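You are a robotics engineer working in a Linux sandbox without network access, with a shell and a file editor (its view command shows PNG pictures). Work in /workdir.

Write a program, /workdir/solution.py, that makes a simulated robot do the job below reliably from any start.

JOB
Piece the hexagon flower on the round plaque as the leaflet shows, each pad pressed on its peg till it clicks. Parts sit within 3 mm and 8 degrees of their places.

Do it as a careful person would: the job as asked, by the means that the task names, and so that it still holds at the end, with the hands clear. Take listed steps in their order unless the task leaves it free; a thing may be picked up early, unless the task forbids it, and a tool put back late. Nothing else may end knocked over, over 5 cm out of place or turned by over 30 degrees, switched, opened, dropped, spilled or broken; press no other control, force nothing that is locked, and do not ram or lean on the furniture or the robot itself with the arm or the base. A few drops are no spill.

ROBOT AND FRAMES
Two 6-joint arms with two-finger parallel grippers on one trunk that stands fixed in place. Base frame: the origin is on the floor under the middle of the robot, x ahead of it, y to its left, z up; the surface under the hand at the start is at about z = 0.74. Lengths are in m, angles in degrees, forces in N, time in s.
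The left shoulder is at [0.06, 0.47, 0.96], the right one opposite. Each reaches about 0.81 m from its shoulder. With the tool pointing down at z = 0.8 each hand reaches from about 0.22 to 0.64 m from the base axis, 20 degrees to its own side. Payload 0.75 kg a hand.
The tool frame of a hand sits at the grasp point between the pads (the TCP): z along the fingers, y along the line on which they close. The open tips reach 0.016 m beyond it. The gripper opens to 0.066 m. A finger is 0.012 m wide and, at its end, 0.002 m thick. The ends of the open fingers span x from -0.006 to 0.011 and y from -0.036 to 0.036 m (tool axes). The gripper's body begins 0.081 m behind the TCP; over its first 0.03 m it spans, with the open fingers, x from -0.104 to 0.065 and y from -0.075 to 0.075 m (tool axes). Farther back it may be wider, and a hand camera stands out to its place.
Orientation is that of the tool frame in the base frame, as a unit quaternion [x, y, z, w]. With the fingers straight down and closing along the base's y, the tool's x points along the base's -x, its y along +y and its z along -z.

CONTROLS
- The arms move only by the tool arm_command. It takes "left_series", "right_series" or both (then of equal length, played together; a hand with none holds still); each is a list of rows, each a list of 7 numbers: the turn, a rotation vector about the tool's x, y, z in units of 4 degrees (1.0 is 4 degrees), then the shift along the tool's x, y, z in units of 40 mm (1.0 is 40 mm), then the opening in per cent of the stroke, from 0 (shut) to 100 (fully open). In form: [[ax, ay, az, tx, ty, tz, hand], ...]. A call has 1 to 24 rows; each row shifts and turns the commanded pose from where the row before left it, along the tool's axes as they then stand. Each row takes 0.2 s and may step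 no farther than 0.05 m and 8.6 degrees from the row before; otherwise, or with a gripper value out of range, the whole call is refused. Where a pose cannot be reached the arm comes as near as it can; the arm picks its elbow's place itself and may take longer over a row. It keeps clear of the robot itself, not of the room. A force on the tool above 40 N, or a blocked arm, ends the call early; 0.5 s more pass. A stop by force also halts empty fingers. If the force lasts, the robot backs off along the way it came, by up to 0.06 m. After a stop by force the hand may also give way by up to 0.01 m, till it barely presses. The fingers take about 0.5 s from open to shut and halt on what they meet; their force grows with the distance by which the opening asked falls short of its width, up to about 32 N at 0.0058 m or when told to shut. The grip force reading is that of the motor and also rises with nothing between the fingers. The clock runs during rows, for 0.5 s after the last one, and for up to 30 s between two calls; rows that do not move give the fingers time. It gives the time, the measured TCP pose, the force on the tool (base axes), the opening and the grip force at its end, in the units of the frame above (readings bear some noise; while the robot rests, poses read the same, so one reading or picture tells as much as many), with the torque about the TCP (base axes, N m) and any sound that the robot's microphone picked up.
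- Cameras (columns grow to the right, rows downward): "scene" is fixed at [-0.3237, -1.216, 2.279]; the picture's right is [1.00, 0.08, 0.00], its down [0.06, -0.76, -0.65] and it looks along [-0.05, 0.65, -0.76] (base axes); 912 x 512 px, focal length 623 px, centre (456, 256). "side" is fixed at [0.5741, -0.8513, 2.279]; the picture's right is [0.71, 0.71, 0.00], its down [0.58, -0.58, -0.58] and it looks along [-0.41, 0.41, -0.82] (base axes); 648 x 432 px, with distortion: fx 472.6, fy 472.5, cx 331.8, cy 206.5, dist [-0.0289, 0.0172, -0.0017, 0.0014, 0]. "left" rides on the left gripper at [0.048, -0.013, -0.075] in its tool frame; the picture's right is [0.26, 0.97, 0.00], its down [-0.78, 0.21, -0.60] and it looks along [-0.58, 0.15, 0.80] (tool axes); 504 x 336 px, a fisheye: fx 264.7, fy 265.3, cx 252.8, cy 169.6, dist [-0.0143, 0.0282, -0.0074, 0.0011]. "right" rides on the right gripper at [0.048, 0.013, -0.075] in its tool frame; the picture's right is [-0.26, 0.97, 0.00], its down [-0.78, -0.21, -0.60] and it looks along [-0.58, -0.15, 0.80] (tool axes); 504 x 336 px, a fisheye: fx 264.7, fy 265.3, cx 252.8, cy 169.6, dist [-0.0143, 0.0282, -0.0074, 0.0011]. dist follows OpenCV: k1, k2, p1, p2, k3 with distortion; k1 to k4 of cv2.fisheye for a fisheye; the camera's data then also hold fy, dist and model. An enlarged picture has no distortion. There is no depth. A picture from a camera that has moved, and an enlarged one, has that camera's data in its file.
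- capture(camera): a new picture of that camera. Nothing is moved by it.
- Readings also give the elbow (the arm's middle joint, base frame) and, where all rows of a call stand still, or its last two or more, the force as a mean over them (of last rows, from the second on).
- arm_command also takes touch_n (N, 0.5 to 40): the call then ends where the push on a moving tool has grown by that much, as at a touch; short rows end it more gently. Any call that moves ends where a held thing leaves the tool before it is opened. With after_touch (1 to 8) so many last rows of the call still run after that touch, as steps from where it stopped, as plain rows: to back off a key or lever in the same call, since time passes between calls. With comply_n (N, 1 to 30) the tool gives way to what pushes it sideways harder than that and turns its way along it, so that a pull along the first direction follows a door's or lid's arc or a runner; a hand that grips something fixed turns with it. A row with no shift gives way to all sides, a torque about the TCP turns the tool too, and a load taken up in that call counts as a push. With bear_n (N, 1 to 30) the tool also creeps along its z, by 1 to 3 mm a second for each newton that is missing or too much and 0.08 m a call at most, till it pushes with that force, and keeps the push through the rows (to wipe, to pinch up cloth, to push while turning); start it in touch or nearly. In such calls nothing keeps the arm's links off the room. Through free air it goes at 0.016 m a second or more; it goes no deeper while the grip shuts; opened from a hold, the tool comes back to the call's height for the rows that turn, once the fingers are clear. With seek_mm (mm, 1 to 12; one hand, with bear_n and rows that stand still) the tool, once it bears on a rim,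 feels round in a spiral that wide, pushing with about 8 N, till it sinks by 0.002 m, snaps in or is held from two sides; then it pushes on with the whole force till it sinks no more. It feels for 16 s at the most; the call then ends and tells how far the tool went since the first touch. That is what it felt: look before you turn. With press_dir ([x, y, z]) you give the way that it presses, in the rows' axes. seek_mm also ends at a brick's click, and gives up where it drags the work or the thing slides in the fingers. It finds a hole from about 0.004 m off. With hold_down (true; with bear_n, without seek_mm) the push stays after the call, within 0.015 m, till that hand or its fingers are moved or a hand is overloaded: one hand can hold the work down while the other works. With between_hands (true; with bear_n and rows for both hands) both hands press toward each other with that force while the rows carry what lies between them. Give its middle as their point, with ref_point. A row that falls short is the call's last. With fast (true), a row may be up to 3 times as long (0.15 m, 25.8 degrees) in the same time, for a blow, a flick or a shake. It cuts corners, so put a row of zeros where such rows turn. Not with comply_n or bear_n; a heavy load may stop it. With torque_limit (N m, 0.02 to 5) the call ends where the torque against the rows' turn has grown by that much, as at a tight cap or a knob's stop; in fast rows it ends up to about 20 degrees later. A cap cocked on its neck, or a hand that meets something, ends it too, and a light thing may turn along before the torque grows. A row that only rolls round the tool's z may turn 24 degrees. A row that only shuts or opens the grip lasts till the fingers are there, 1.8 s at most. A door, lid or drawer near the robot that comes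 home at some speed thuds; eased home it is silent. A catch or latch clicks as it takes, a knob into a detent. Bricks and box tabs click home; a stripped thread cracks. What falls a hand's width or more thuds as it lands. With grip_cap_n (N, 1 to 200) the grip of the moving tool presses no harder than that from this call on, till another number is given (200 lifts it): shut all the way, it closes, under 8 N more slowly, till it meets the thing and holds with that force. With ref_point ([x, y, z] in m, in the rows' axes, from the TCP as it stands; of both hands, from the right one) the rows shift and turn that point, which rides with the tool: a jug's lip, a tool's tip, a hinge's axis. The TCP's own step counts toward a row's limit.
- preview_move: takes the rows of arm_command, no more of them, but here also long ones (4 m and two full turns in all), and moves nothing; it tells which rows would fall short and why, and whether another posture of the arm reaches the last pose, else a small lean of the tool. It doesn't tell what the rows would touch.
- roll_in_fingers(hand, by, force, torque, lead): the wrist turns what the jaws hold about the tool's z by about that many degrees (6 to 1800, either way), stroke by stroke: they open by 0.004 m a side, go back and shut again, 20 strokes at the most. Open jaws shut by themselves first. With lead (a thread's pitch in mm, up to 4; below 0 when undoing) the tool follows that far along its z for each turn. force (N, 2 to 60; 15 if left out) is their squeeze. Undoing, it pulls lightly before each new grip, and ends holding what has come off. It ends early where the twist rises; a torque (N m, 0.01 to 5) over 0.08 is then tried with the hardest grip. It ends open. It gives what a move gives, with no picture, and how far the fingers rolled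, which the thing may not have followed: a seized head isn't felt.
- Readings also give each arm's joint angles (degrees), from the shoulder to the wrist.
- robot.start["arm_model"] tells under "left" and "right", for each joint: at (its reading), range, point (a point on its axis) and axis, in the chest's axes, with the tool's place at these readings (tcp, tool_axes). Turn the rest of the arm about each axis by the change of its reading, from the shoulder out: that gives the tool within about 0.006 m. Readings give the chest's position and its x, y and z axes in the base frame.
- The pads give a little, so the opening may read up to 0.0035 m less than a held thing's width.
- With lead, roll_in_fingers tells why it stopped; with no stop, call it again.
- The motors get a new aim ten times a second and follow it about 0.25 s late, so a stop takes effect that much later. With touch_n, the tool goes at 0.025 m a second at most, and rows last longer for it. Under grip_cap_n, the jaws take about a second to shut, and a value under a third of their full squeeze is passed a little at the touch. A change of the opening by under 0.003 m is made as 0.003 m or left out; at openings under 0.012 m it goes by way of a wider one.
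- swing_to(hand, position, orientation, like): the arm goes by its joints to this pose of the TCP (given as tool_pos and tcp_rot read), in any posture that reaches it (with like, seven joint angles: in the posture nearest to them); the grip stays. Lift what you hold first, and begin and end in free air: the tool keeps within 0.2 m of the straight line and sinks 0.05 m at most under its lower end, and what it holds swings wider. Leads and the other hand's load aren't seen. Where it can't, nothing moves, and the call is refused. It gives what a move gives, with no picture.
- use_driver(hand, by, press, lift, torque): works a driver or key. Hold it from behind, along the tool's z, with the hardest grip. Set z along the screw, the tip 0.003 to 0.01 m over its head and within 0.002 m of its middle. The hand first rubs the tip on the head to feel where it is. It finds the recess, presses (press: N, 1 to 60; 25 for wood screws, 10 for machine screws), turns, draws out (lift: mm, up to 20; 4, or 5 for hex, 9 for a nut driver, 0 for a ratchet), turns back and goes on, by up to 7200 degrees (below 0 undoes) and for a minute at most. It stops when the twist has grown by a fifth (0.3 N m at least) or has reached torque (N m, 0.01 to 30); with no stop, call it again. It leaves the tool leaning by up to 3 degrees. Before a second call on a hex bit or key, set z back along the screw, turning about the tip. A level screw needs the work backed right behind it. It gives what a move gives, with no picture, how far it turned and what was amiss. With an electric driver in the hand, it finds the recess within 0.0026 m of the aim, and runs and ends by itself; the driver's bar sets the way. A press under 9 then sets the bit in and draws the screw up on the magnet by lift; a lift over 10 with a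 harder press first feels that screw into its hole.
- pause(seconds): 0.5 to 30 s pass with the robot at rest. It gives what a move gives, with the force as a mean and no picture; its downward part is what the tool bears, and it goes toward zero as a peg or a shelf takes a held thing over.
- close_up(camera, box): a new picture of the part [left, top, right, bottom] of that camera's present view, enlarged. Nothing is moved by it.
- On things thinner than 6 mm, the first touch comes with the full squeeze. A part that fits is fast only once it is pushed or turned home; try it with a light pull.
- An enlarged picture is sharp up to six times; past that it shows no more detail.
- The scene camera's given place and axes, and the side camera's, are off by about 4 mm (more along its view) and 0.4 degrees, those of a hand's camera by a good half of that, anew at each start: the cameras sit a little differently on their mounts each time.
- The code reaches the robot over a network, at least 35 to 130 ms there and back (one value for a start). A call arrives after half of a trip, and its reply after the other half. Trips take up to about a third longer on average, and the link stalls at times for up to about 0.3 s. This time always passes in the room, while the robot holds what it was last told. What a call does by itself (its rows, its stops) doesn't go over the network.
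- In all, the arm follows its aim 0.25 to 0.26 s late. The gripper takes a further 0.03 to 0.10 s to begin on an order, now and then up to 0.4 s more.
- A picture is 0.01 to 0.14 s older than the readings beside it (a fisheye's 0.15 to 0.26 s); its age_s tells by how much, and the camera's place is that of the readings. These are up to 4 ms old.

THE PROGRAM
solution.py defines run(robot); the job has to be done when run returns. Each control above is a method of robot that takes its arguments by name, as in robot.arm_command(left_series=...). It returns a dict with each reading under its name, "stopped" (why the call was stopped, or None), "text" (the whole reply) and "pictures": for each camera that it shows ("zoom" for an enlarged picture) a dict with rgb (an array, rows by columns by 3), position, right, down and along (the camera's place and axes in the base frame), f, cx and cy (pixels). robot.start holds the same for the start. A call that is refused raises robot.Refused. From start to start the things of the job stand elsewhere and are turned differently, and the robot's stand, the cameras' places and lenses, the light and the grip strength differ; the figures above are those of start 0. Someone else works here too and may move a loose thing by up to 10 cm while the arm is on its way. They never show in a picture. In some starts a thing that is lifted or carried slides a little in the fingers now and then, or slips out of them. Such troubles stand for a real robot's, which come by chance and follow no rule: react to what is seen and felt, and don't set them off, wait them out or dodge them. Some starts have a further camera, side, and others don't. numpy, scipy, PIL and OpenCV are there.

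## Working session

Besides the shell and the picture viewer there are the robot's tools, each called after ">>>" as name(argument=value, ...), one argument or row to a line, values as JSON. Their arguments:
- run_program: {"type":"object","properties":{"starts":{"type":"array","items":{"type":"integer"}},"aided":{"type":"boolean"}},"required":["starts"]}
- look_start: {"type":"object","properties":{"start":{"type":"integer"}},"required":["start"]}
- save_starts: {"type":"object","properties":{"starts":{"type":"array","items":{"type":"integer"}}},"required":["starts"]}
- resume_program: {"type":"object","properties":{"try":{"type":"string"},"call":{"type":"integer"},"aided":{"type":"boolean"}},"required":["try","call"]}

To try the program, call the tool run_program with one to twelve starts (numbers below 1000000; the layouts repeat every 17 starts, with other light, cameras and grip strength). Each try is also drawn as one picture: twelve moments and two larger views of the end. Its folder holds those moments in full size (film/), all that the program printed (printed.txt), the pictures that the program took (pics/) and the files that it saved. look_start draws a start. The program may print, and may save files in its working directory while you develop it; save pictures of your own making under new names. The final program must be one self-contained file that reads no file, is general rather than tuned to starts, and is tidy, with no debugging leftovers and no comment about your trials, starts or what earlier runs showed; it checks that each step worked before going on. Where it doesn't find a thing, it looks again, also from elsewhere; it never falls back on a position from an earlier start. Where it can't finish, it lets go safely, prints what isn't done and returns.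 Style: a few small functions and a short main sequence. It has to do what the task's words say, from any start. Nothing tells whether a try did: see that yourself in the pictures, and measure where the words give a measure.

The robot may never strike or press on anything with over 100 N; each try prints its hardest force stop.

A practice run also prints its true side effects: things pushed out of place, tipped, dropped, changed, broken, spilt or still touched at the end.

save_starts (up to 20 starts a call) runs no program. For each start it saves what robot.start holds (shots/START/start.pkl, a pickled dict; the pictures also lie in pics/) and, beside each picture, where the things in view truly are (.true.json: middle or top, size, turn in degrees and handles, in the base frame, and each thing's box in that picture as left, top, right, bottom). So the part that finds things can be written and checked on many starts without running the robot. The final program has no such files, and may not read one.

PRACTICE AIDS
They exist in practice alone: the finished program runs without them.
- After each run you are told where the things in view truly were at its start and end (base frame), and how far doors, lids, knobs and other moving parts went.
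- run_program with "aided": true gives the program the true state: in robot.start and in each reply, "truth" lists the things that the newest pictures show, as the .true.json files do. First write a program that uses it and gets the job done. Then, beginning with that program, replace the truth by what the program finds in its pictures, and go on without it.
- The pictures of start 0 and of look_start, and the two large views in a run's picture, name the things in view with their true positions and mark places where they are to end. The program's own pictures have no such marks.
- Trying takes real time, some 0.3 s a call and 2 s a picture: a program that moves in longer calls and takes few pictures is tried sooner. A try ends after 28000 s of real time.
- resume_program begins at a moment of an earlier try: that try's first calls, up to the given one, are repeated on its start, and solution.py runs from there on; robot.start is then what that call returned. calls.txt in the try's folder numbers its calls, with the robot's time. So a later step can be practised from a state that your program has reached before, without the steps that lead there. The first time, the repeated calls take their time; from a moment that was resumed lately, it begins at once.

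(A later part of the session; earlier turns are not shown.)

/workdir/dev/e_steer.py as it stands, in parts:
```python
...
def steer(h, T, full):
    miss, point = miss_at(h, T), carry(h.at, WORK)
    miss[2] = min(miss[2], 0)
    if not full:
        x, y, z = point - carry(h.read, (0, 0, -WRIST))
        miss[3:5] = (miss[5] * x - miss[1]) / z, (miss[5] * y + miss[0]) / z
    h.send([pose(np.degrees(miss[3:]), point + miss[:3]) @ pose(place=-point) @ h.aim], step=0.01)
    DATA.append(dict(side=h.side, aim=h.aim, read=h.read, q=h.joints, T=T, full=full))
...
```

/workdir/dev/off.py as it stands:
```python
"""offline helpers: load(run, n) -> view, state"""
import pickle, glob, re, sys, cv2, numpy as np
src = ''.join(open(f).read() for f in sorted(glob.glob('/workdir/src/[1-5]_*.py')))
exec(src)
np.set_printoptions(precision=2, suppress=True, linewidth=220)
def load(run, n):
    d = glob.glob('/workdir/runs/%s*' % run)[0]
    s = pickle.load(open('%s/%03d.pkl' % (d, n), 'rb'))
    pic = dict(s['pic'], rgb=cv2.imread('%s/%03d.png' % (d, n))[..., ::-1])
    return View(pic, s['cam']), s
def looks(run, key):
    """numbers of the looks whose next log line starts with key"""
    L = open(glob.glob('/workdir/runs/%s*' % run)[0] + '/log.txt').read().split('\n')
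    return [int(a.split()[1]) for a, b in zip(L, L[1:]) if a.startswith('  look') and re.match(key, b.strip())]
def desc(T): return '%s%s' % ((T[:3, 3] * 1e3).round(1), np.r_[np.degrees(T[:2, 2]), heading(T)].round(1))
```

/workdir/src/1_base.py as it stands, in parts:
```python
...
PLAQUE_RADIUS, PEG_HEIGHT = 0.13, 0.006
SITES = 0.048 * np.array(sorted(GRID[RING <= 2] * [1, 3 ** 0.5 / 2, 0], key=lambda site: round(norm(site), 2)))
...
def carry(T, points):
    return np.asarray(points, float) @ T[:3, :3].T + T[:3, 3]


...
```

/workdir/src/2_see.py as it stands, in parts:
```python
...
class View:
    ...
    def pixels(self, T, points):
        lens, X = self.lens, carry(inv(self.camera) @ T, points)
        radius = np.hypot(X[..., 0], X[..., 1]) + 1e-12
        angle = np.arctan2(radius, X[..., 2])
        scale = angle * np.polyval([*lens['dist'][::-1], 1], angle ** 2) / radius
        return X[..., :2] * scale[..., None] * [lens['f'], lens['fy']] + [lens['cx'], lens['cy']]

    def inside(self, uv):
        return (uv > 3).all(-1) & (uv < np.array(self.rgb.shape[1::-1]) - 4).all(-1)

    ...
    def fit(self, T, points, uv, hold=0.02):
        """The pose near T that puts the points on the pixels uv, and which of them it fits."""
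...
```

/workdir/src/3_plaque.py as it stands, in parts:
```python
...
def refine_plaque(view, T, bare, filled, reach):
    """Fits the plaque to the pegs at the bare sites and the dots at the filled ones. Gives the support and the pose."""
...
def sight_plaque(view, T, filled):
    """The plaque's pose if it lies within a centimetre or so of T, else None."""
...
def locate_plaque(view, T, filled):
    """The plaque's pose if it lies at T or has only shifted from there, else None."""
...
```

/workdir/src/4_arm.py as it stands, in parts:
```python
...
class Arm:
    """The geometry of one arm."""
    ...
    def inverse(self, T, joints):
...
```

>>> run_program(
  starts=[13],
)

```text
start 13: the program ran to its end; ended at 510 s after 484 calls; force stops 0; side effects: none; picture: runs/010_start13/film.png
truly, at the start (base frame, m): round plaque middle [0.485, 0.021, 0.751], turned -90.0 degrees; hexagon pad middle [0.308, 0.251, 0.761], turned 98.0 degrees; hexagon pad middle [0.409, -0.178, 0.761], turned -89.0 degrees; hexagon pad middle [0.476, 0.41, 0.761], turned -87.0 degrees; hexagon pad middle [0.314, -0.168, 0.761], turned 122.0 degrees; hexagon pad middle [0.523, -0.251, 0.761], turned 144.0 degrees; hexagon pad middle [0.399, 0.405, 0.761], turned -87.0 degrees; hexagon pad middle [0.48, 0.336, 0.761], turned -87.0 degrees; hexagon pad middle [0.667, 0.252, 0.753], turned -158.0 degrees; hexagon pad middle [0.326, 0.327, 0.761], turned -87.0 degrees; hexagon pad middle [0.411, -0.357, 0.761], turned -52.0 degrees; hexagon pad middle [0.322, 0.401, 0.761], turned -87.0 degrees; hexagon pad middle [0.489, -0.324, 0.761], turned -89.0 degrees; hexagon pad middle [0.334, -0.254, 0.761], turned -89.0 degrees; hexagon pad middle [0.521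, -0.175, 0.761], turned -1.0 degrees; hexagon pad middle [0.513, 0.261, 0.761], turned 123.0 degrees
truly, at the end (base frame, m): round plaque middle [0.485, 0.021, 0.751], turned -90.0 degrees; hexagon pad middle [0.308, 0.251, 0.761], turned 98.0 degrees; hexagon pad middle [0.409, -0.178, 0.761], turned -89.0 degrees; hexagon pad middle [0.476, 0.41, 0.761], turned -87.0 degrees; hexagon pad middle [0.314, -0.168, 0.761], turned 122.0 degrees; hexagon pad middle [0.523, -0.251, 0.761], turned 144.0 degrees; hexagon pad middle [0.399, 0.405, 0.761], turned -87.0 degrees; hexagon pad middle [0.48, 0.336, 0.761], turned -87.0 degrees; hexagon pad middle [0.667, 0.252, 0.753], turned -158.0 degrees; hexagon pad middle [0.326, 0.327, 0.761], turned -87.0 degrees; hexagon pad middle [0.411, -0.357, 0.761], turned -52.0 degrees; hexagon pad middle [0.322, 0.401, 0.761], turned -87.0 degrees; hexagon pad middle [0.489, -0.324, 0.761], turned -89.0 degrees; hexagon pad middle [0.334, -0.254, 0.761], turned -89.0 degrees; hexagon pad middle [0.551, -0.18, 0.761], turned -1.0 degrees; hexagon pad middle [0.513, 0.261, 0.761], turned 123.0 degrees
```

```bash
cd /workdir && cat runs/010_start13/log.txt | sed 's/  */ /g' | awk 'NR%2==1 || NR<10'; cat > /tmp/s.py <<'EOF'
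import re, sys, glob, numpy as np
L = open(glob.glob('/workdir/runs/%s*/log.txt' % sys.argv[1])[0]).read().strip().split('\n')
A = np.array([[(float(a), float(b)) for a, b in re.findall(r':([\d.]+),(-?[\d.]+)', l)] for l in L])
np.set_printoptions(precision=1, suppress=True)
print('lat med', np.median(A[..., 0], 0), '\nlat p90', np.percentile(A[..., 0], 90, 0), '\nlat max', A[..., 0].max(0), '\nz min', A[..., 1].min(0), '\nz med', np.median(A[..., 1], 0), '\nz max', A[..., 1].max(0))
print('tilt', np.percentile([float(l.split('tilt')[1].split()[0]) for l in L], [50, 90, 100]))
EOF
python3 /tmp/s.py 010
```

```text
l [56. 46.] F30:1.3,-0.4 F22:1.1,6.4 w16:1.0,3.0 w16:1.4,1.2 w9:0.4,4.4 w9:2.0,2.2 w4:0.6,-0.7 tilt 1.9 yaw 0.1
l [ 25. 108.] F30:3.9,2.8 F22:2.8,0.7 w16:0.9,0.5 w16:1.0,0.2 w9:0.2,0.8 w9:0.3,-0.1 w4:0.9,0.7 tilt 1.7 yaw 0.0
l [37. 87.] F30:1.0,0.5 F22:5.2,4.7 w16:0.7,1.6 w16:1.6,-1.5 w9:0.3,0.3 w9:1.0,0.6 w4:0.3,1.3 tilt 0.3 yaw -0.1
l [ 14. 125.] F30:3.4,3.0 F22:0.2,-0.3 w16:0.4,0.4 w16:0.4,-0.2 w9:0.2,-0.1 w9:2.0,-0.8 w4:0.9,0.7 tilt 0.4 yaw 0.2
l [54. 50.] F30:1.4,1.1 F22:3.1,5.5 w16:0.8,1.1 w16:0.7,-0.6 w9:0.2,-0.4 w9:0.1,-1.2 w4:0.7,0.9 tilt 0.9 yaw 0.3
l [ 20. 119.] F30:1.1,1.1 F22:3.9,2.9 w16:0.5,-0.1 w16:0.7,-0.0 w9:1.2,2.4 w9:0.7,-0.4 w4:1.3,-0.1 tilt 1.0 yaw -0.5
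l [57. 46.] F30:3.4,6.4 F22:1.0,-0.6 w16:2.0,-0.9 w16:0.8,-2.9 w9:1.1,3.1 w9:1.5,0.2 w4:0.5,1.0 tilt 0.8 yaw -0.1
l [42. 78.] F30:4.5,5.1 F22:3.9,-0.4 w16:0.7,0.7 w16:1.4,-2.8 w9:1.7,2.9 w9:0.3,-0.9 w4:0.9,-0.3 tilt 0.4 yaw 0.0
l [51. 56.] F30:1.5,1.0 F22:3.5,5.4 w16:1.4,-3.7 w16:1.1,-3.9 w9:1.1,0.8 w9:1.1,0.6 w4:2.0,2.6 tilt 1.2 yaw 0.3
l [50. 62.] F30:2.6,3.7 F22:2.4,2.2 w16:1.1,0.4 w16:3.2,-4.6 w9:0.7,-1.6 w9:0.7,-1.4 w4:1.4,1.7 tilt 0.5 yaw 0.1
l [38. 88.] F30:0.8,0.3 F22:1.5,1.8 w16:1.7,0.1 w16:1.4,-0.6 w9:0.4,1.7 w9:1.0,-1.0 w4:0.7,1.5 tilt 0.9 yaw -0.4
l [52. 59.] F30:4.9,6.0 F22:2.1,-0.8 w16:2.3,-1.6 w16:1.0,-1.6 w9:1.3,2.3 w9:0.2,-0.4 w4:1.3,1.1 tilt 1.8 yaw 0.1
l [38. 88.] F30:0.8,-0.1 F22:2.9,3.6 w16:3.6,3.8 w16:1.3,-2.5 w9:1.1,0.7 w9:0.6,-1.0 w4:1.7,0.4 tilt 0.5 yaw -0.0
l [60. 42.] F30:0.8,0.9 F22:3.1,2.6 w16:0.9,0.3 w16:1.8,-5.0 w9:0.9,1.9 w9:0.9,1.8 w4:2.6,1.4 tilt 0.8 yaw -0.0
l [52. 54.] F30:1.5,-0.1 F22:4.1,1.6 w16:2.0,3.0 w16:0.7,0.6 w9:0.2,-0.4 w9:0.2,-0.7 w4:0.4,0.1 tilt 0.6 yaw 0.1
l [36. 93.] F30:1.1,2.1 F22:4.0,2.9 w16:2.0,1.9 w16:2.1,-2.4 w9:1.1,0.7 w9:1.0,-0.8 w4:2.1,1.2 tilt 0.8 yaw -0.2
r [52. 56.] F30:0.8,0.3 F22:0.9,0.1 w16:1.2,-0.2 w16:1.1,-0.8 w9:0.9,0.4 w9:0.9,-2.2 w4:1.4,-0.6 tilt 0.8 yaw 0.1
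r [44. 72.] F30:2.0,3.1 F22:2.2,1.1 w16:0.6,1.0 w16:0.6,-0.1 w9:1.0,1.4 w9:1.2,-0.7 w4:0.7,0.0 tilt 0.3 yaw 0.0
r [42. 80.] F30:0.0,-0.3 F22:4.3,6.9 w16:0.9,0.6 w16:1.6,-3.0 w9:2.2,-2.6 w9:2.0,-0.3 w4:2.2,0.7 tilt 0.2 yaw 0.1
r [50. 60.] F30:1.9,1.8 F22:2.7,3.6 w16:0.3,-0.2 w16:0.7,-1.6 w9:0.7,0.8 w9:0.7,-1.3 w4:0.5,0.4 tilt 0.8 yaw -0.2
r [51. 61.] F30:1.9,2.3 F22:1.8,1.2 w16:2.5,1.9 w16:0.7,-0.0 w9:1.4,-0.2 w9:1.9,-3.0 w4:2.5,3.8 tilt 0.3 yaw -0.4
r [40. 82.] F30:0.0,-1.0 F22:5.3,5.2 w16:1.0,1.6 w16:2.7,-3.1 w9:2.0,0.4 w9:1.2,1.1 w4:0.2,1.3 tilt 0.9 yaw -0.0
r [46. 66.] F30:1.9,0.4 F22:2.9,3.9 w16:0.4,-0.2 w16:2.8,-2.8 w9:1.6,2.6 w9:1.8,0.5 w4:0.7,-0.5 tilt 1.0 yaw -0.3
r [47. 69.] F30:3.6,3.5 F22:2.2,0.5 w16:0.9,-0.4 w16:1.3,-0.9 w9:0.4,-0.1 w9:0.4,-0.3 w4:0.4,1.4 tilt 1.4 yaw 0.0
r [54. 52.] F30:4.5,5.5 F22:0.8,0.5 w16:1.3,-0.2 w16:1.3,-2.2 w9:0.5,-1.0 w9:0.5,-0.9 w4:2.5,4.2 tilt 0.9 yaw 0.1
r [52. 54.] F30:3.1,1.7 F22:2.4,3.7 w16:1.5,-2.4 w16:0.7,-2.9 w9:0.6,0.2 w9:1.3,-1.6 w4:1.7,3.2 tilt 0.8 yaw 0.1
r [55. 49.] F30:3.4,3.8 F22:1.2,-1.8 w16:0.3,-0.2 w16:2.3,-3.2 w9:1.7,2.2 w9:1.2,0.6 w4:0.2,1.5 tilt 1.9 yaw -0.3
r [51. 55.] F30:0.8,0.5 F22:4.0,3.9 w16:1.1,0.3 w16:2.5,-4.1 w9:1.0,2.2 w9:1.6,0.3 w4:0.7,1.5 tilt 0.3 yaw 0.2
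lat med [1.5 2.9 1.  1.1 0.9 0.9 0.9] 
lat p90 [3.7 4.5 2.7 2.3 1.8 1.8 2.2] 
lat max [4.9 6.2 3.9 3.2 2.7 2.2 2.6] 
z min [-1.1 -1.8 -3.7 -5.  -2.6 -3.  -2. ] 
z med [ 1.1  2.4  0.3 -1.5  0.7 -0.6  0.7] 
z max [6.4 6.9 3.8 1.2 4.4 2.2 4.2]
tilt [0.8 1.7 2.2]
```

```bash
cd /workdir && cat > /tmp/n6.py <<'EOF'
exec(open('/workdir/dev/off.py').read())
st = pickle.load(open('/workdir/shots/13/start.pkl', 'rb'))
arms = {s: Arm(st['arm_model'][s], st['chest position']) for s in ('left', 'right')}
D = pickle.load(open('/workdir/runs/010_start13/data.pkl', 'rb'))
for k in (1, 10, 18, 26, 40):
    print()
    prev = None
    for d in D[7 * k:7 * k + 7]:
        a = arms[d['side']].inverse(d['aim'], d['q']); r = arms[d['side']].inverse(d['read'], d['q'])
        if prev is not None: print('daim', a - prev[0], 'dq', d['q'] - prev[1], 'lag', a - d['q'], 'ik-q', (r - d['q'])[1:3])
        else: print('q', d['q'], 'lag', a - d['q'])
        prev = a, d['q']
EOF
python3 /tmp/n6.py | sed 's/  */ /g; s/\[ /[/g'
```

```text
q [34.4 22. 106.8 -11.5 32. 40.3] lag [-0.4 0.56 -0.15 -0.79 0.06 0.61]
daim [0.28 1.07 0.6 -0.83 -0.76 1.28] dq [0. 1.2 0.2 -0.8 -0.6 1.2] lag [-0.12 0.42 0.25 -0.82 -0.11 0.69] ik-q [-0.04 0.04]
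daim [0.01 0.81 0.22 1.32 -1.04 -0.56] dq [0. 0.8 0. 1.1 -0.5 0. ] lag [-0.11 0.44 0.46 -0.6 -0.65 0.14] ik-q [-0.01 0.06]
daim [0. 0.04 0.01 0.47 -0.07 -0.73] dq [0. 0. 0.1 0.6 -0.5 -0.7] lag [-0.11 0.48 0.37 -0.73 -0.22 0.11] ik-q [-0.02 0.13]
daim [-0. 0.89 0.2 -0.61 -0.83 0.48] dq [0. 0.8 0.1 -0.6 -0.5 0. ] lag [-0.11 0.57 0.47 -0.74 -0.55 0.58] ik-q [0.05 -0. ]
daim [0. 0.09 0.02 0.06 -0.11 0.29] dq [0. 0.1 0.2 -0.1 -0.6 0.6] lag [-0.11 0.56 0.29 -0.59 -0.06 0.28] ik-q [-0.03 0.07]
daim [-0. 0.62 0.12 -0.25 -0.65 0.27] dq [0. 0.5 0.1 -0.3 -0.8 0.4] lag [-0.11 0.68 0.3 -0.54 0.09 0.15] ik-q [0.06 -0.01]

q [51.9 47.6 59.8 -3.5 52.7 5.3] lag [-0.42 0.18 0.72 0.44 -1.08 -0.31]
daim [-0.18 0.62 1.12 0.07 -1.51 -0.09] dq [-0.2 0.4 1.2 0. -2.1 0. ] lag [-0.4 0.4 0.64 0.51 -0.49 -0.4 ] ik-q [0.14 -0.17]
daim [0. 0.66 0.34 0.61 -0.15 -0.48] dq [-0.1 0.3 1. 0.8 -0.6 -0.4] lag [-0.3 0.76 -0.03 0.32 -0.05 -0.48] ik-q [0.09 -0.11]
daim [-0. 0.08 0.01 -0.14 -0.36 -0.19] dq [0. 0.5 0. 0.1 0.2 -0.2] lag [-0.3 0.33 -0.02 0.08 -0.6 -0.47] ik-q [-0.04 0.07]
daim [-0. 0.31 0.09 -0.21 -1.25 0.07] dq [0. 0.5 0. -0.2 -1. 0. ] lag [-0.3 0.15 0.07 0.08 -0.85 -0.39] ik-q [-0.03 0.02]
daim [0. 0.02 0. 0.01 -0.22 0. ] dq [0. 0. 0. -0.1 -0.3 0. ] lag [-0.3 0.17 0.07 0.19 -0.77 -0.39] ik-q [0.02 -0.04]
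daim [0. 0.3 0.11 0.14 -0.26 0.09] dq [0. 0.2 -0.1 -0.1 -0.3 0. ] lag [-0.3 0.27 0.28 0.43 -0.73 -0.3 ] ik-q [0.14 -0.18]

q [49.2 59. 39.4 4.9 56.9 -8.3] lag [0.22 -0.36 0.65 0.44 -0.82 -0.49]
daim [0.05 0.01 1.77 0.01 -1.99 -0.55] dq [0.1 0.2 1.2 0. -2.3 -0.2] lag [0.17 -0.55 1.23 0.44 -0.52 -0.84] ik-q [-0.14 0.22]
daim [-0. 0.44 0.36 -0.75 0.56 0.42] dq [0. 0.5 0.1 -0.5 0.6 0. ] lag [0.17 -0.61 1.49 0.19 -0.56 -0.43] ik-q [0.07 -0.13]
daim [0. 0.01 -0.01 -0.25 0.16 0.6 ] dq [0. 0. 0.8 -0.1 -0.3 0.1] lag [0.17 -0.61 0.68 0.04 -0.1 0.08] ik-q [0.12 -0.14]
daim [0. 0.2 0.15 -0.01 -0.85 0.38] dq [0. 0. 0.1 0. -0.4 0.3] lag [0.17 -0.41 0.73 0.03 -0.55 0.16] ik-q [0.13 -0.16]
daim [0. 0.17 0.11 -0.06 -0.53 0.03] dq [0. 0. 0. 0. -0.1 0. ] lag [0.17 -0.24 0.84 -0.03 -0.97 0.2 ] ik-q [0.16 -0.21]
daim [-0. 0.55 0.3 -0.05 -1.08 -0.01] dq [0. 0.7 0. -0.1 -1.4 0. ] lag [0.17 -0.39 1.14 0.01 -0.65 0.19] ik-q [0.11 -0.19]

q [45.4 41. 71.2 8.6 53.6 -19. ] lag [0.09 0.36 -0.05 -0.49 -0.34 0.3 ]
daim [0.05 0.85 0.61 -0.06 -1.01 -0.17] dq [0. 0.8 0.5 -0.1 -1.3 0. ] lag [0.14 0.41 0.06 -0.46 -0.05 0.13] ik-q [0.07 -0.03]
daim [0. 0.45 0.22 0.11 -0.32 0.16] dq [0. 0.4 0.2 -0.1 -0.3 0. ] lag [0.15 0.47 0.08 -0.24 -0.07 0.29] ik-q [0.01 -0.03]
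daim [0. 0.09 0.04 0.19 -0.08 0.15] dq [0. 0.1 0. 0. 0.2 0. ] lag [0.15 0.46 0.13 -0.05 -0.35 0.44] ik-q [0.02 -0.05]
daim [0. 0.65 0.25 0.23 -1.03 0.13] dq [0. 0.6 0. 0.5 -0.8 0. ] lag [0.15 0.51 0.38 -0.32 -0.58 0.57] ik-q [0.02 0.02]
daim [-0. 0.11 0.05 -0.3 -0.08 0. ] dq [0. 0.2 0.1 0.1 -0.3 0. ] lag [0.15 0.43 0.32 -0.72 -0.36 0.57] ik-q [-0.09 0.21]
daim [-0. 0.39 0.13 -0.35 -0.47 -0.14] dq [0. 0.4 0.1 -0.5 -0.5 0. ] lag [0.14 0.42 0.35 -0.57 -0.33 0.43] ik-q [-0.06 0.14]

q [47.6 51.9 50.3 3.7 61.5 3.8] lag [0.34 0.2 0.36 -0.48 -0.19 0.3 ]
daim [0.07 0.8 0.88 -0.17 -0.51 0.04] dq [0. 0.9 0.7 -0.1 -0.5 0. ] lag [0.41 0.1 0.54 -0.56 -0.2 0.33] ik-q [-0.03 -0.02]
daim [0.01 0.62 0.42 0.74 -0.97 0.53] dq [0.1 0.3 1. 0.3 -1.3 0.4] lag [0.31 0.42 -0.04 -0.11 0.12 0.46] ik-q [0.02 -0.03]
daim [0. 0.03 -0.01 0.28 -0.25 0.37] dq [0. 0.2 0. 0.4 0. 0.4] lag [0.32 0.25 -0.05 -0.23 -0.12 0.43] ik-q [-0.06 0.11]
daim [-0. 0.4 0.23 -0.11 -0.96 -0.16] dq [0. 0.8 -0.3 0. -0.5 0. ] lag [0.32 -0.15 0.48 -0.34 -0.59 0.27] ik-q [-0.16 0.19]
daim [-0. 0. 0. -0.11 -0.1 -0.1 ] dq [0. 0. 0. 0. -0.2 0. ] lag [0.31 -0.14 0.49 -0.45 -0.48 0.17] ik-q [-0.09 0.06]
daim [-0. 0.32 0.17 -0.12 -0.42 -0.13] dq [0. 0. 0. -0.2 -0.5 0. ] lag [0.31 0.18 0.66 -0.37 -0.4 0.04] ik-q [0.06 -0.16]
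```

```bash
cd /workdir && sed -n '891,946p' runs/009_start1/log.txt | cut -c1-200; cat > dev/ov.py <<'EOF'
"""ov.py run n...: overlay of the plaque estimate (after locate) on looks"""
exec(open('/workdir/dev/off.py').read())
tiles = []
for n in sys.argv[2:]:
    v, s = load(sys.argv[1], int(n)); T = locate_plaque(v, s['plaque'], s['filled'])
    im = cv2.resize(v.lens['rgb'][..., ::-1], None, fx=1.5, fy=1.5, interpolation=cv2.INTER_CUBIC)
    ring = np.array([(np.cos(a), np.sin(a), 0) for a in np.arange(96) * np.pi / 48]) * PLAQUE_RADIUS - [0, 0, PEG_HEIGHT]
    for P, col in ((s['plaque'], (255, 100, 0)), (T, (0, 255, 255))):
        if P is not None:
            for u in v.pixels(P, np.r_[ring, SITES]): cv2.circle(im, tuple((8 * ((u + .5) * 1.5 - .5)).astype(int).tolist()), 12, col, -1, cv2.LINE_AA, 3)
    cv2.putText(im, n + (' FAIL' if T is None else ''), (3, 18), 0, .6, (0, 255, 255), 2); tiles.append(im)
while len(tiles) % 2: tiles.append(0 * tiles[0])
cv2.imwrite('/workdir/v/a.png', np.vstack([np.hstack(tiles[i:i + 2]) for i in range(0, len(tiles), 2)]))
EOF
python3 dev/ov.py 009_start1/ 150 151 205 276 && echo done
```

```text
PLAN right green [ 514.1 -252.2  745.1][ 3.7  3.  85.8] tilt 21 cost 4.0 site 13 
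  look 272 right t=1944 real=1897 q [ 27.  23. 105.  -7.  33.   8.] skew [-2.9  3.4 -1.2]
    pad [ 532.2 -234.7  756.6][ 0.   0.  88.1] moved [18.1 17.5 11.5]
      settle n=1 [-1.8  0.4 -0.5] 0.8 deg
  look 273 right t=1947 real=1900 q [28. 33. 96. -6. 33.  6.] skew [-3.8 -2.  -0.8]
    pad [ 533.6 -236.7  756.8][ 0.  -0.  88.4] moved [ 1.4 -2.   0.2]
      settle n=1 [0.9 0.2 0.4] 0.6 deg
      settle n=1 [ 0.2 -0.1  0.2] 0.4 deg
  look 274 right t=1956 real=1907 q [ 72.  43.  63. -10.  57.  20.] skew [-3.5 -2.1 -0.9]
    plaque [368.6 154.4 761.6][ 0.   0.  32.5] moved [-6.9 -8.  -0.8] support 30 rim 0.25
    held 21 [ 5.3 -0.2 19.4][-20.2   0.4 118. ] change [-0.7  0.7 -0.2][0.2 0.5 0.3]
      settle n=3 [ 1.4 -2.1 -2.4] 0.7 deg
  look 275 right t=1962 real=1914 q [70. 52. 59. -7. 53. 14.] skew [-3.4 -2.4 -0.9]
    plaque [371.9 155.2 761.1][-0.   0.  32.5] moved [ 3.2  0.8 -0.5] support 21 rim 0.34
    held 20 [ 5.3 -0.1 19.2][-20.1  -0.2 117.7] change [0.  0.1 0.1][-0.6 -0.2  0.5]
      settle n=5 [0.6 0.5 2.7] 0.4 deg
      settle n=2 [-0.1 -3.5 -5. ] 1.6 deg
    PRESS False off [-0.1 -3.5  4. ]
      settle n=2 [-0.   1.3  1.3] 0.7 deg
  look 276 right t=1977 real=1931 q [70. 53. 55. -8. 55. 14.] skew [-4.2 -3.4 -0.6]
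    plaque [372.8 155.  761.7][ 0.   0.  32.1] moved [ 0.9 -0.1  0.6] support 26 rim 0.18
    held 20 [ 5.4 -0.2 19. ][-20.    0.2 117.9] change [-0.1  0.1  0.1][ 0.3  0.3 -0.2]
      settle n=5 [ 0.9 -2.1 -3. ] 0.8 deg
    PRESS False off [ 0.9 -2.1 13. ]
      settle n=1 [ 0.   0.4 -0.7] 0.1 deg
  look 277 right t=1987 real=1943 q [70. 54. 54. -8. 56. 13.] skew [-4.1 -3.6 -0.7]
    plaque [372.9 155.1 761.6][ 0.  -0.  32.1] moved [ 0.1  0.1 -0.1] support 22 rim 0.27
    held 22 [ 5.4 -0.1 19. ][-20.5  -0.1 117.7] change [0.  0.1 0. ][ 0.  -0.7  0.2]
      settle n=5 [0.1 0.3 1.1] 0.4 deg
      settle n=2 [0.3 1.2 1.3] 0.8 deg
      before 8 N: off [0.2 1.1 1.4] F [1.5, 2.7, 2.9]
      before 15 N: off [-0.1 -0.4 -0.5] F [0.2, -3.8, 9.9]
      before 21 N: off [-0.5 -1.  -0.6] F [2.8, 7.3, 17.0]
      before 26 N: off [-2.2 -3.3 -2.5] F [1.7, -0.5, 23.6]
      before 31 N: off [-1.9 -3.6 -2.4] F [-1.6, -10.1, 27.0]
      before 35 N: off [-1.7 -4.1 -2.4] F [1.8, -1.8, 32.9]
    PRESS False off [-2.1 -1.  -3.1]
      settle n=1 [-0.7  1.2  2.7] 0.5 deg
  look 278 right t=2007 real=1969 q [70. 53. 55. -8. 55. 14.] skew [-3.9 -3.7 -0.7]
    plaque [372.1 155.1 763.1][ 0.   0.  31.7] moved [-0.8  0.   1.6] support 27 rim 0.12
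    held 20 [ 2.9 -0.4 18.1][ -7.5   1.8 122.5] change [ 0.8 -1.9  1.7][-4.9 12.5 -3.2]
      settle n=5 [-10.2 -20.  -19.9] 4.0 deg
    PRESS False off [-10.2 -20.   -3.9]
      !! 2014.8 ['right hand out of reach, approached as far as the arm can: row 5 (row 5: joint 2 at its end (1 is at the shoulder); short by 0.016 m and 1.0 degrees)'] F [2.5, 8.9, -6.9]
      settle n=3 [-12.4 -28.2 -26.6] 4.7 deg
  look 279 right t=2020 real=1988 q [69. 66. 34. -3. 82.  5.] skew [-4.2 -4.3 -0.6]
    plaque [379.2 155.5 759.1][-0.  -0.  29.5] moved [ 7.1  0.4 -4. ] support 35 rim 0.36
    held 19 [ 0.5 -0.4 16.9][  5.6   3.  127.1] change [ 1.1 -1.9  1.5][-5.9 11.6 -4. ]
RECOVER Mishap('the peg is out of reach') pic 279 width 0.0156
  look 280 right t=2025 real=1996 q [54. 51. 54. -1. 86.  7.] skew [-5.1 -3.8 -0.6]
      !! 2028.8 ['stopped in row 7 (right hand): the force on the tool passed its limit at 40 N (the readings are from after the stop); the commanded pose is now the measured one'] F [6.2, 8.7, -0.8]
  look 281 right t=2032 real=2004 q [55. 53. 49. -1. 89.  8.] skew [-5.1 -3.8 -0.6]
      !! 2036.6 ['stopped in row 10 (right hand): the force on the tool passed its limit at 40 N (the readings are from after the stop); the commanded pose is now the measured one'] F [4.4, 6.8, 1.2]
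  look 282 right t=2040 real=2013 q [55. 54. 48. -1. 89.  8.] skew [-5.1 -3.8 -0.6]
      !! 2044.0 ['stopped in row 10 (right hand): the force on the tool passed its limit at 40 N (the readings are from after the stop); the commanded pose is now the measured one'] F [8.1, 10.9, 0.1]
  look 283 right t=2050 real=2021 q [ -5.   2. 116.  -2.  92.   2.] skew [-5.1 -3.8 -0.6]Traceback (most recent call last):
  File "/workdir/dev/ov.py", line 5, in <module>
    v, s = load(sys.argv[1], int(n)); T = locate_plaque(v, s['plaque'], s['filled'])
           ~~~~^^^^^^^^^^^^^^^^^^^^^
  File "<string>", line 8, in load
NotADirectoryError: [Errno 20] Not a directory: '/workdir/runs/009_start1/076.pkl/150.pkl'
```

```bash
cd /workdir
python3 - <<'EOF'
s = open('dev/off.py').read()
s = s.replace("def load(run, n):\n    d = glob.glob('/workdir/runs/%s*' % run)[0]", "def rundir(run): return sorted(glob.glob('/workdir/runs/%s*' % run))[0]\ndef load(run, n):\n    d = rundir(run)").replace("glob.glob('/workdir/runs/%s*' % run)[0] + '/log.txt'", "rundir(run) + '/log.txt'")
open('dev/off.py', 'w').write(s)
EOF
python3 dev/ov.py 009_start1 150 151 205 277 && echo done
```

```text
done
```

View /workdir/v/a.png

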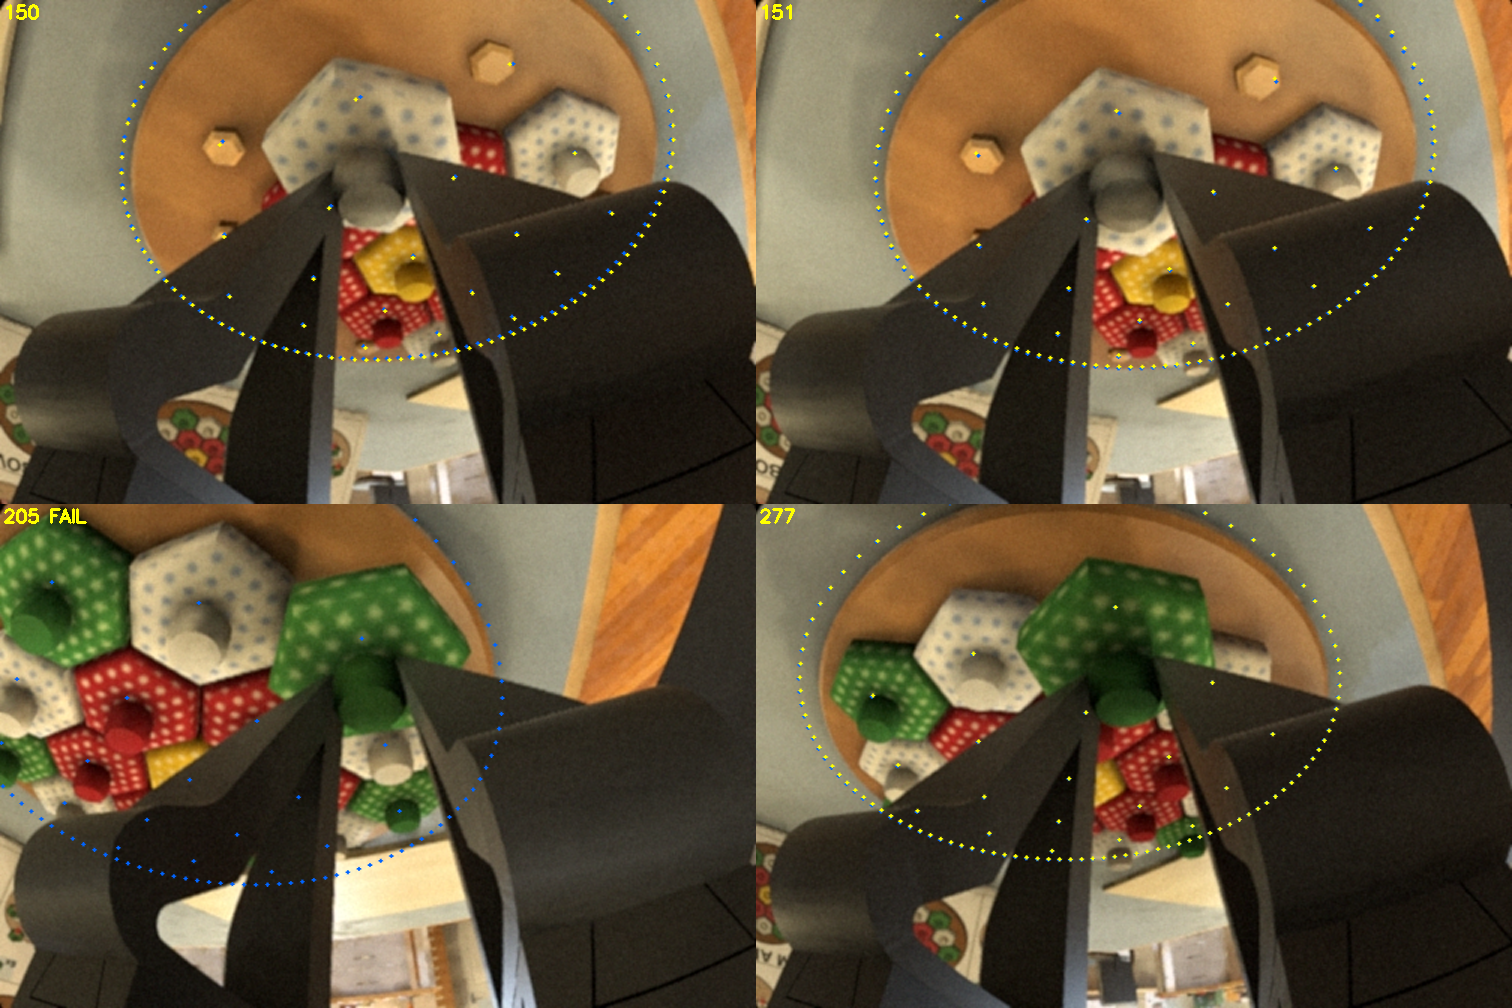

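```bash
cd /workdir
cat > /tmp/cache.py <<'EOF'
import os; os.environ['OMP_NUM_THREADS'] = os.environ['OPENBLAS_NUM_THREADS'] = '1'
exec(open('/workdir/dev/off.py').read())
from multiprocessing import Pool
cv2.setNumThreads(1)
def one(k):
    v, s = load(*k); filled = s['filled']
    T = sight_plaque(v, s['plaque'], filled)
    if T is None: return k, (0, None)
    return k, refine_plaque(v, T, [i for i in range(19) if i not in filled], filled, 0.0018)
keys = [(r, n) for r in ('008_start2', '009_start1', '009_start3', '009_start6', '009_start13') for n in looks(r, "plaque|RECOVER Mishap\\('the plaque")]
with Pool(2) as p: out = dict(p.map(one, keys, 8))
pickle.dump(out, open('/workdir/dev/fits.pkl', 'wb'))
print(len(out), np.percentile([s for s, _ in out.values()], [0, 5, 10, 25, 50, 75]))
EOF
time python3 /tmp/cache.py; cat > /tmp/rim.py <<'EOF'
exec(open('/workdir/dev/off.py').read())
F = pickle.load(open('/workdir/dev/fits.pkl', 'rb'))
ring = np.array([(np.cos(a), np.sin(a), 0) for a in np.arange(72) * np.pi / 36])
radii = PLAQUE_RADIUS + np.arange(-40, 41) * 0.00025
for run in ('008_start2', '009_start1', '009_start3', '009_start6', '009_start13'):
    P = []; cols = []
    for (r, n), (sup, T) in F.items():
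        if r != run or sup < 80: continue
        v, s = load(r, n); eye = carry(inv(T), v.camera[:3, 3]) + [0, 0, PEG_HEIGHT]
        uv = v.pixels(T, radii[None, :, None] * ring[:, None] - [0, 0, PEG_HEIGHT])
        b = cv2.remap(v.hue @ np.float32([1, -1, 0]), uv.astype(np.float32), None, cv2.INTER_LINEAR)
        for k in range(72):
            bi, bo = np.median(b[k, :20]), np.median(b[k, -15:])
            if v.inside(uv[k]).all() and 0.25 < bi < 0.7 and bi - bo > 0.25 and b[k, :20].std() < .06 and b[k, -15:].std() < .06 and v.rgb[tuple(uv[k, -5].round().astype(int)[::-1])].max() > 70:
                x = (b[k] > (bi + bo) / 2).sum(); P.append(((PLAQUE_RADIUS - eye @ ring[k]) / eye[2], (radii[0] + (x - .5) * .00025) * 1e3)); cols.append((bi, bo))
    P = np.array(P); print(run, len(P), 'hue in/out', np.percentile(cols, [5, 50, 95], axis=0).T.ravel())
    print('   ', ' '.join('%.1f:%.1f±%.1f' % (a + .15, np.median(P[m, 1]), np.subtract(*np.percentile(P[m, 1], [75, 25])) / 1.35) for a in np.arange(-.6, 2, .3) for m in [(P[:, 0] >= a) & (P[:, 0] < a + .3)] if m.sum() > 8))
EOF
python3 /tmp/rim.py
```

```text
382 [  0.    27.05  39.    61.    87.   124.75]
008_start2 618 hue in/out [0.3  0.38 0.42 0.01 0.03 0.06]
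    -0.1:130.6±0.4 0.1:129.6±0.2 0.4:128.9±0.5 0.8:127.9±0.6 1.1:127.4±0.4 1.3:127.4±0.2 1.6:127.6±0.2
009_start1 202 hue in/out [ 0.25  0.26  0.39 -0.12 -0.11  0.04]
    -0.1:130.9±0.7 0.1:129.8±0.4 0.4:128.9±0.6 0.8:127.6±0.6 1.1:127.1±0.4 1.3:127.1±0.3
009_start3 650 hue in/out [0.33 0.39 0.45 0.01 0.03 0.09]
    0.1:129.6±0.4 0.4:129.1±0.4 0.8:127.9±0.6 1.1:127.4±0.4 1.3:127.4±0.6 1.6:127.4±0.7 1.9:128.1±0.3
009_start6 578 hue in/out [ 0.29  0.35  0.39 -0.01  0.    0.03]
    0.1:129.9±0.4 0.4:128.9±0.6 0.8:127.9±0.6 1.1:127.6±0.4 1.3:127.4±0.4 1.6:127.4±0.5
009_start13 825 hue in/out [ 0.29  0.36  0.4  -0.01  0.01  0.03]
    0.1:129.6±0.4 0.4:128.9±0.4 0.8:127.9±0.4 1.1:127.4±0.4 1.3:127.1±0.4 1.6:127.1±0.4 1.9:127.4±0.3
real	3m17.068s
user	6m28.236s
sys	0m1.542s
```

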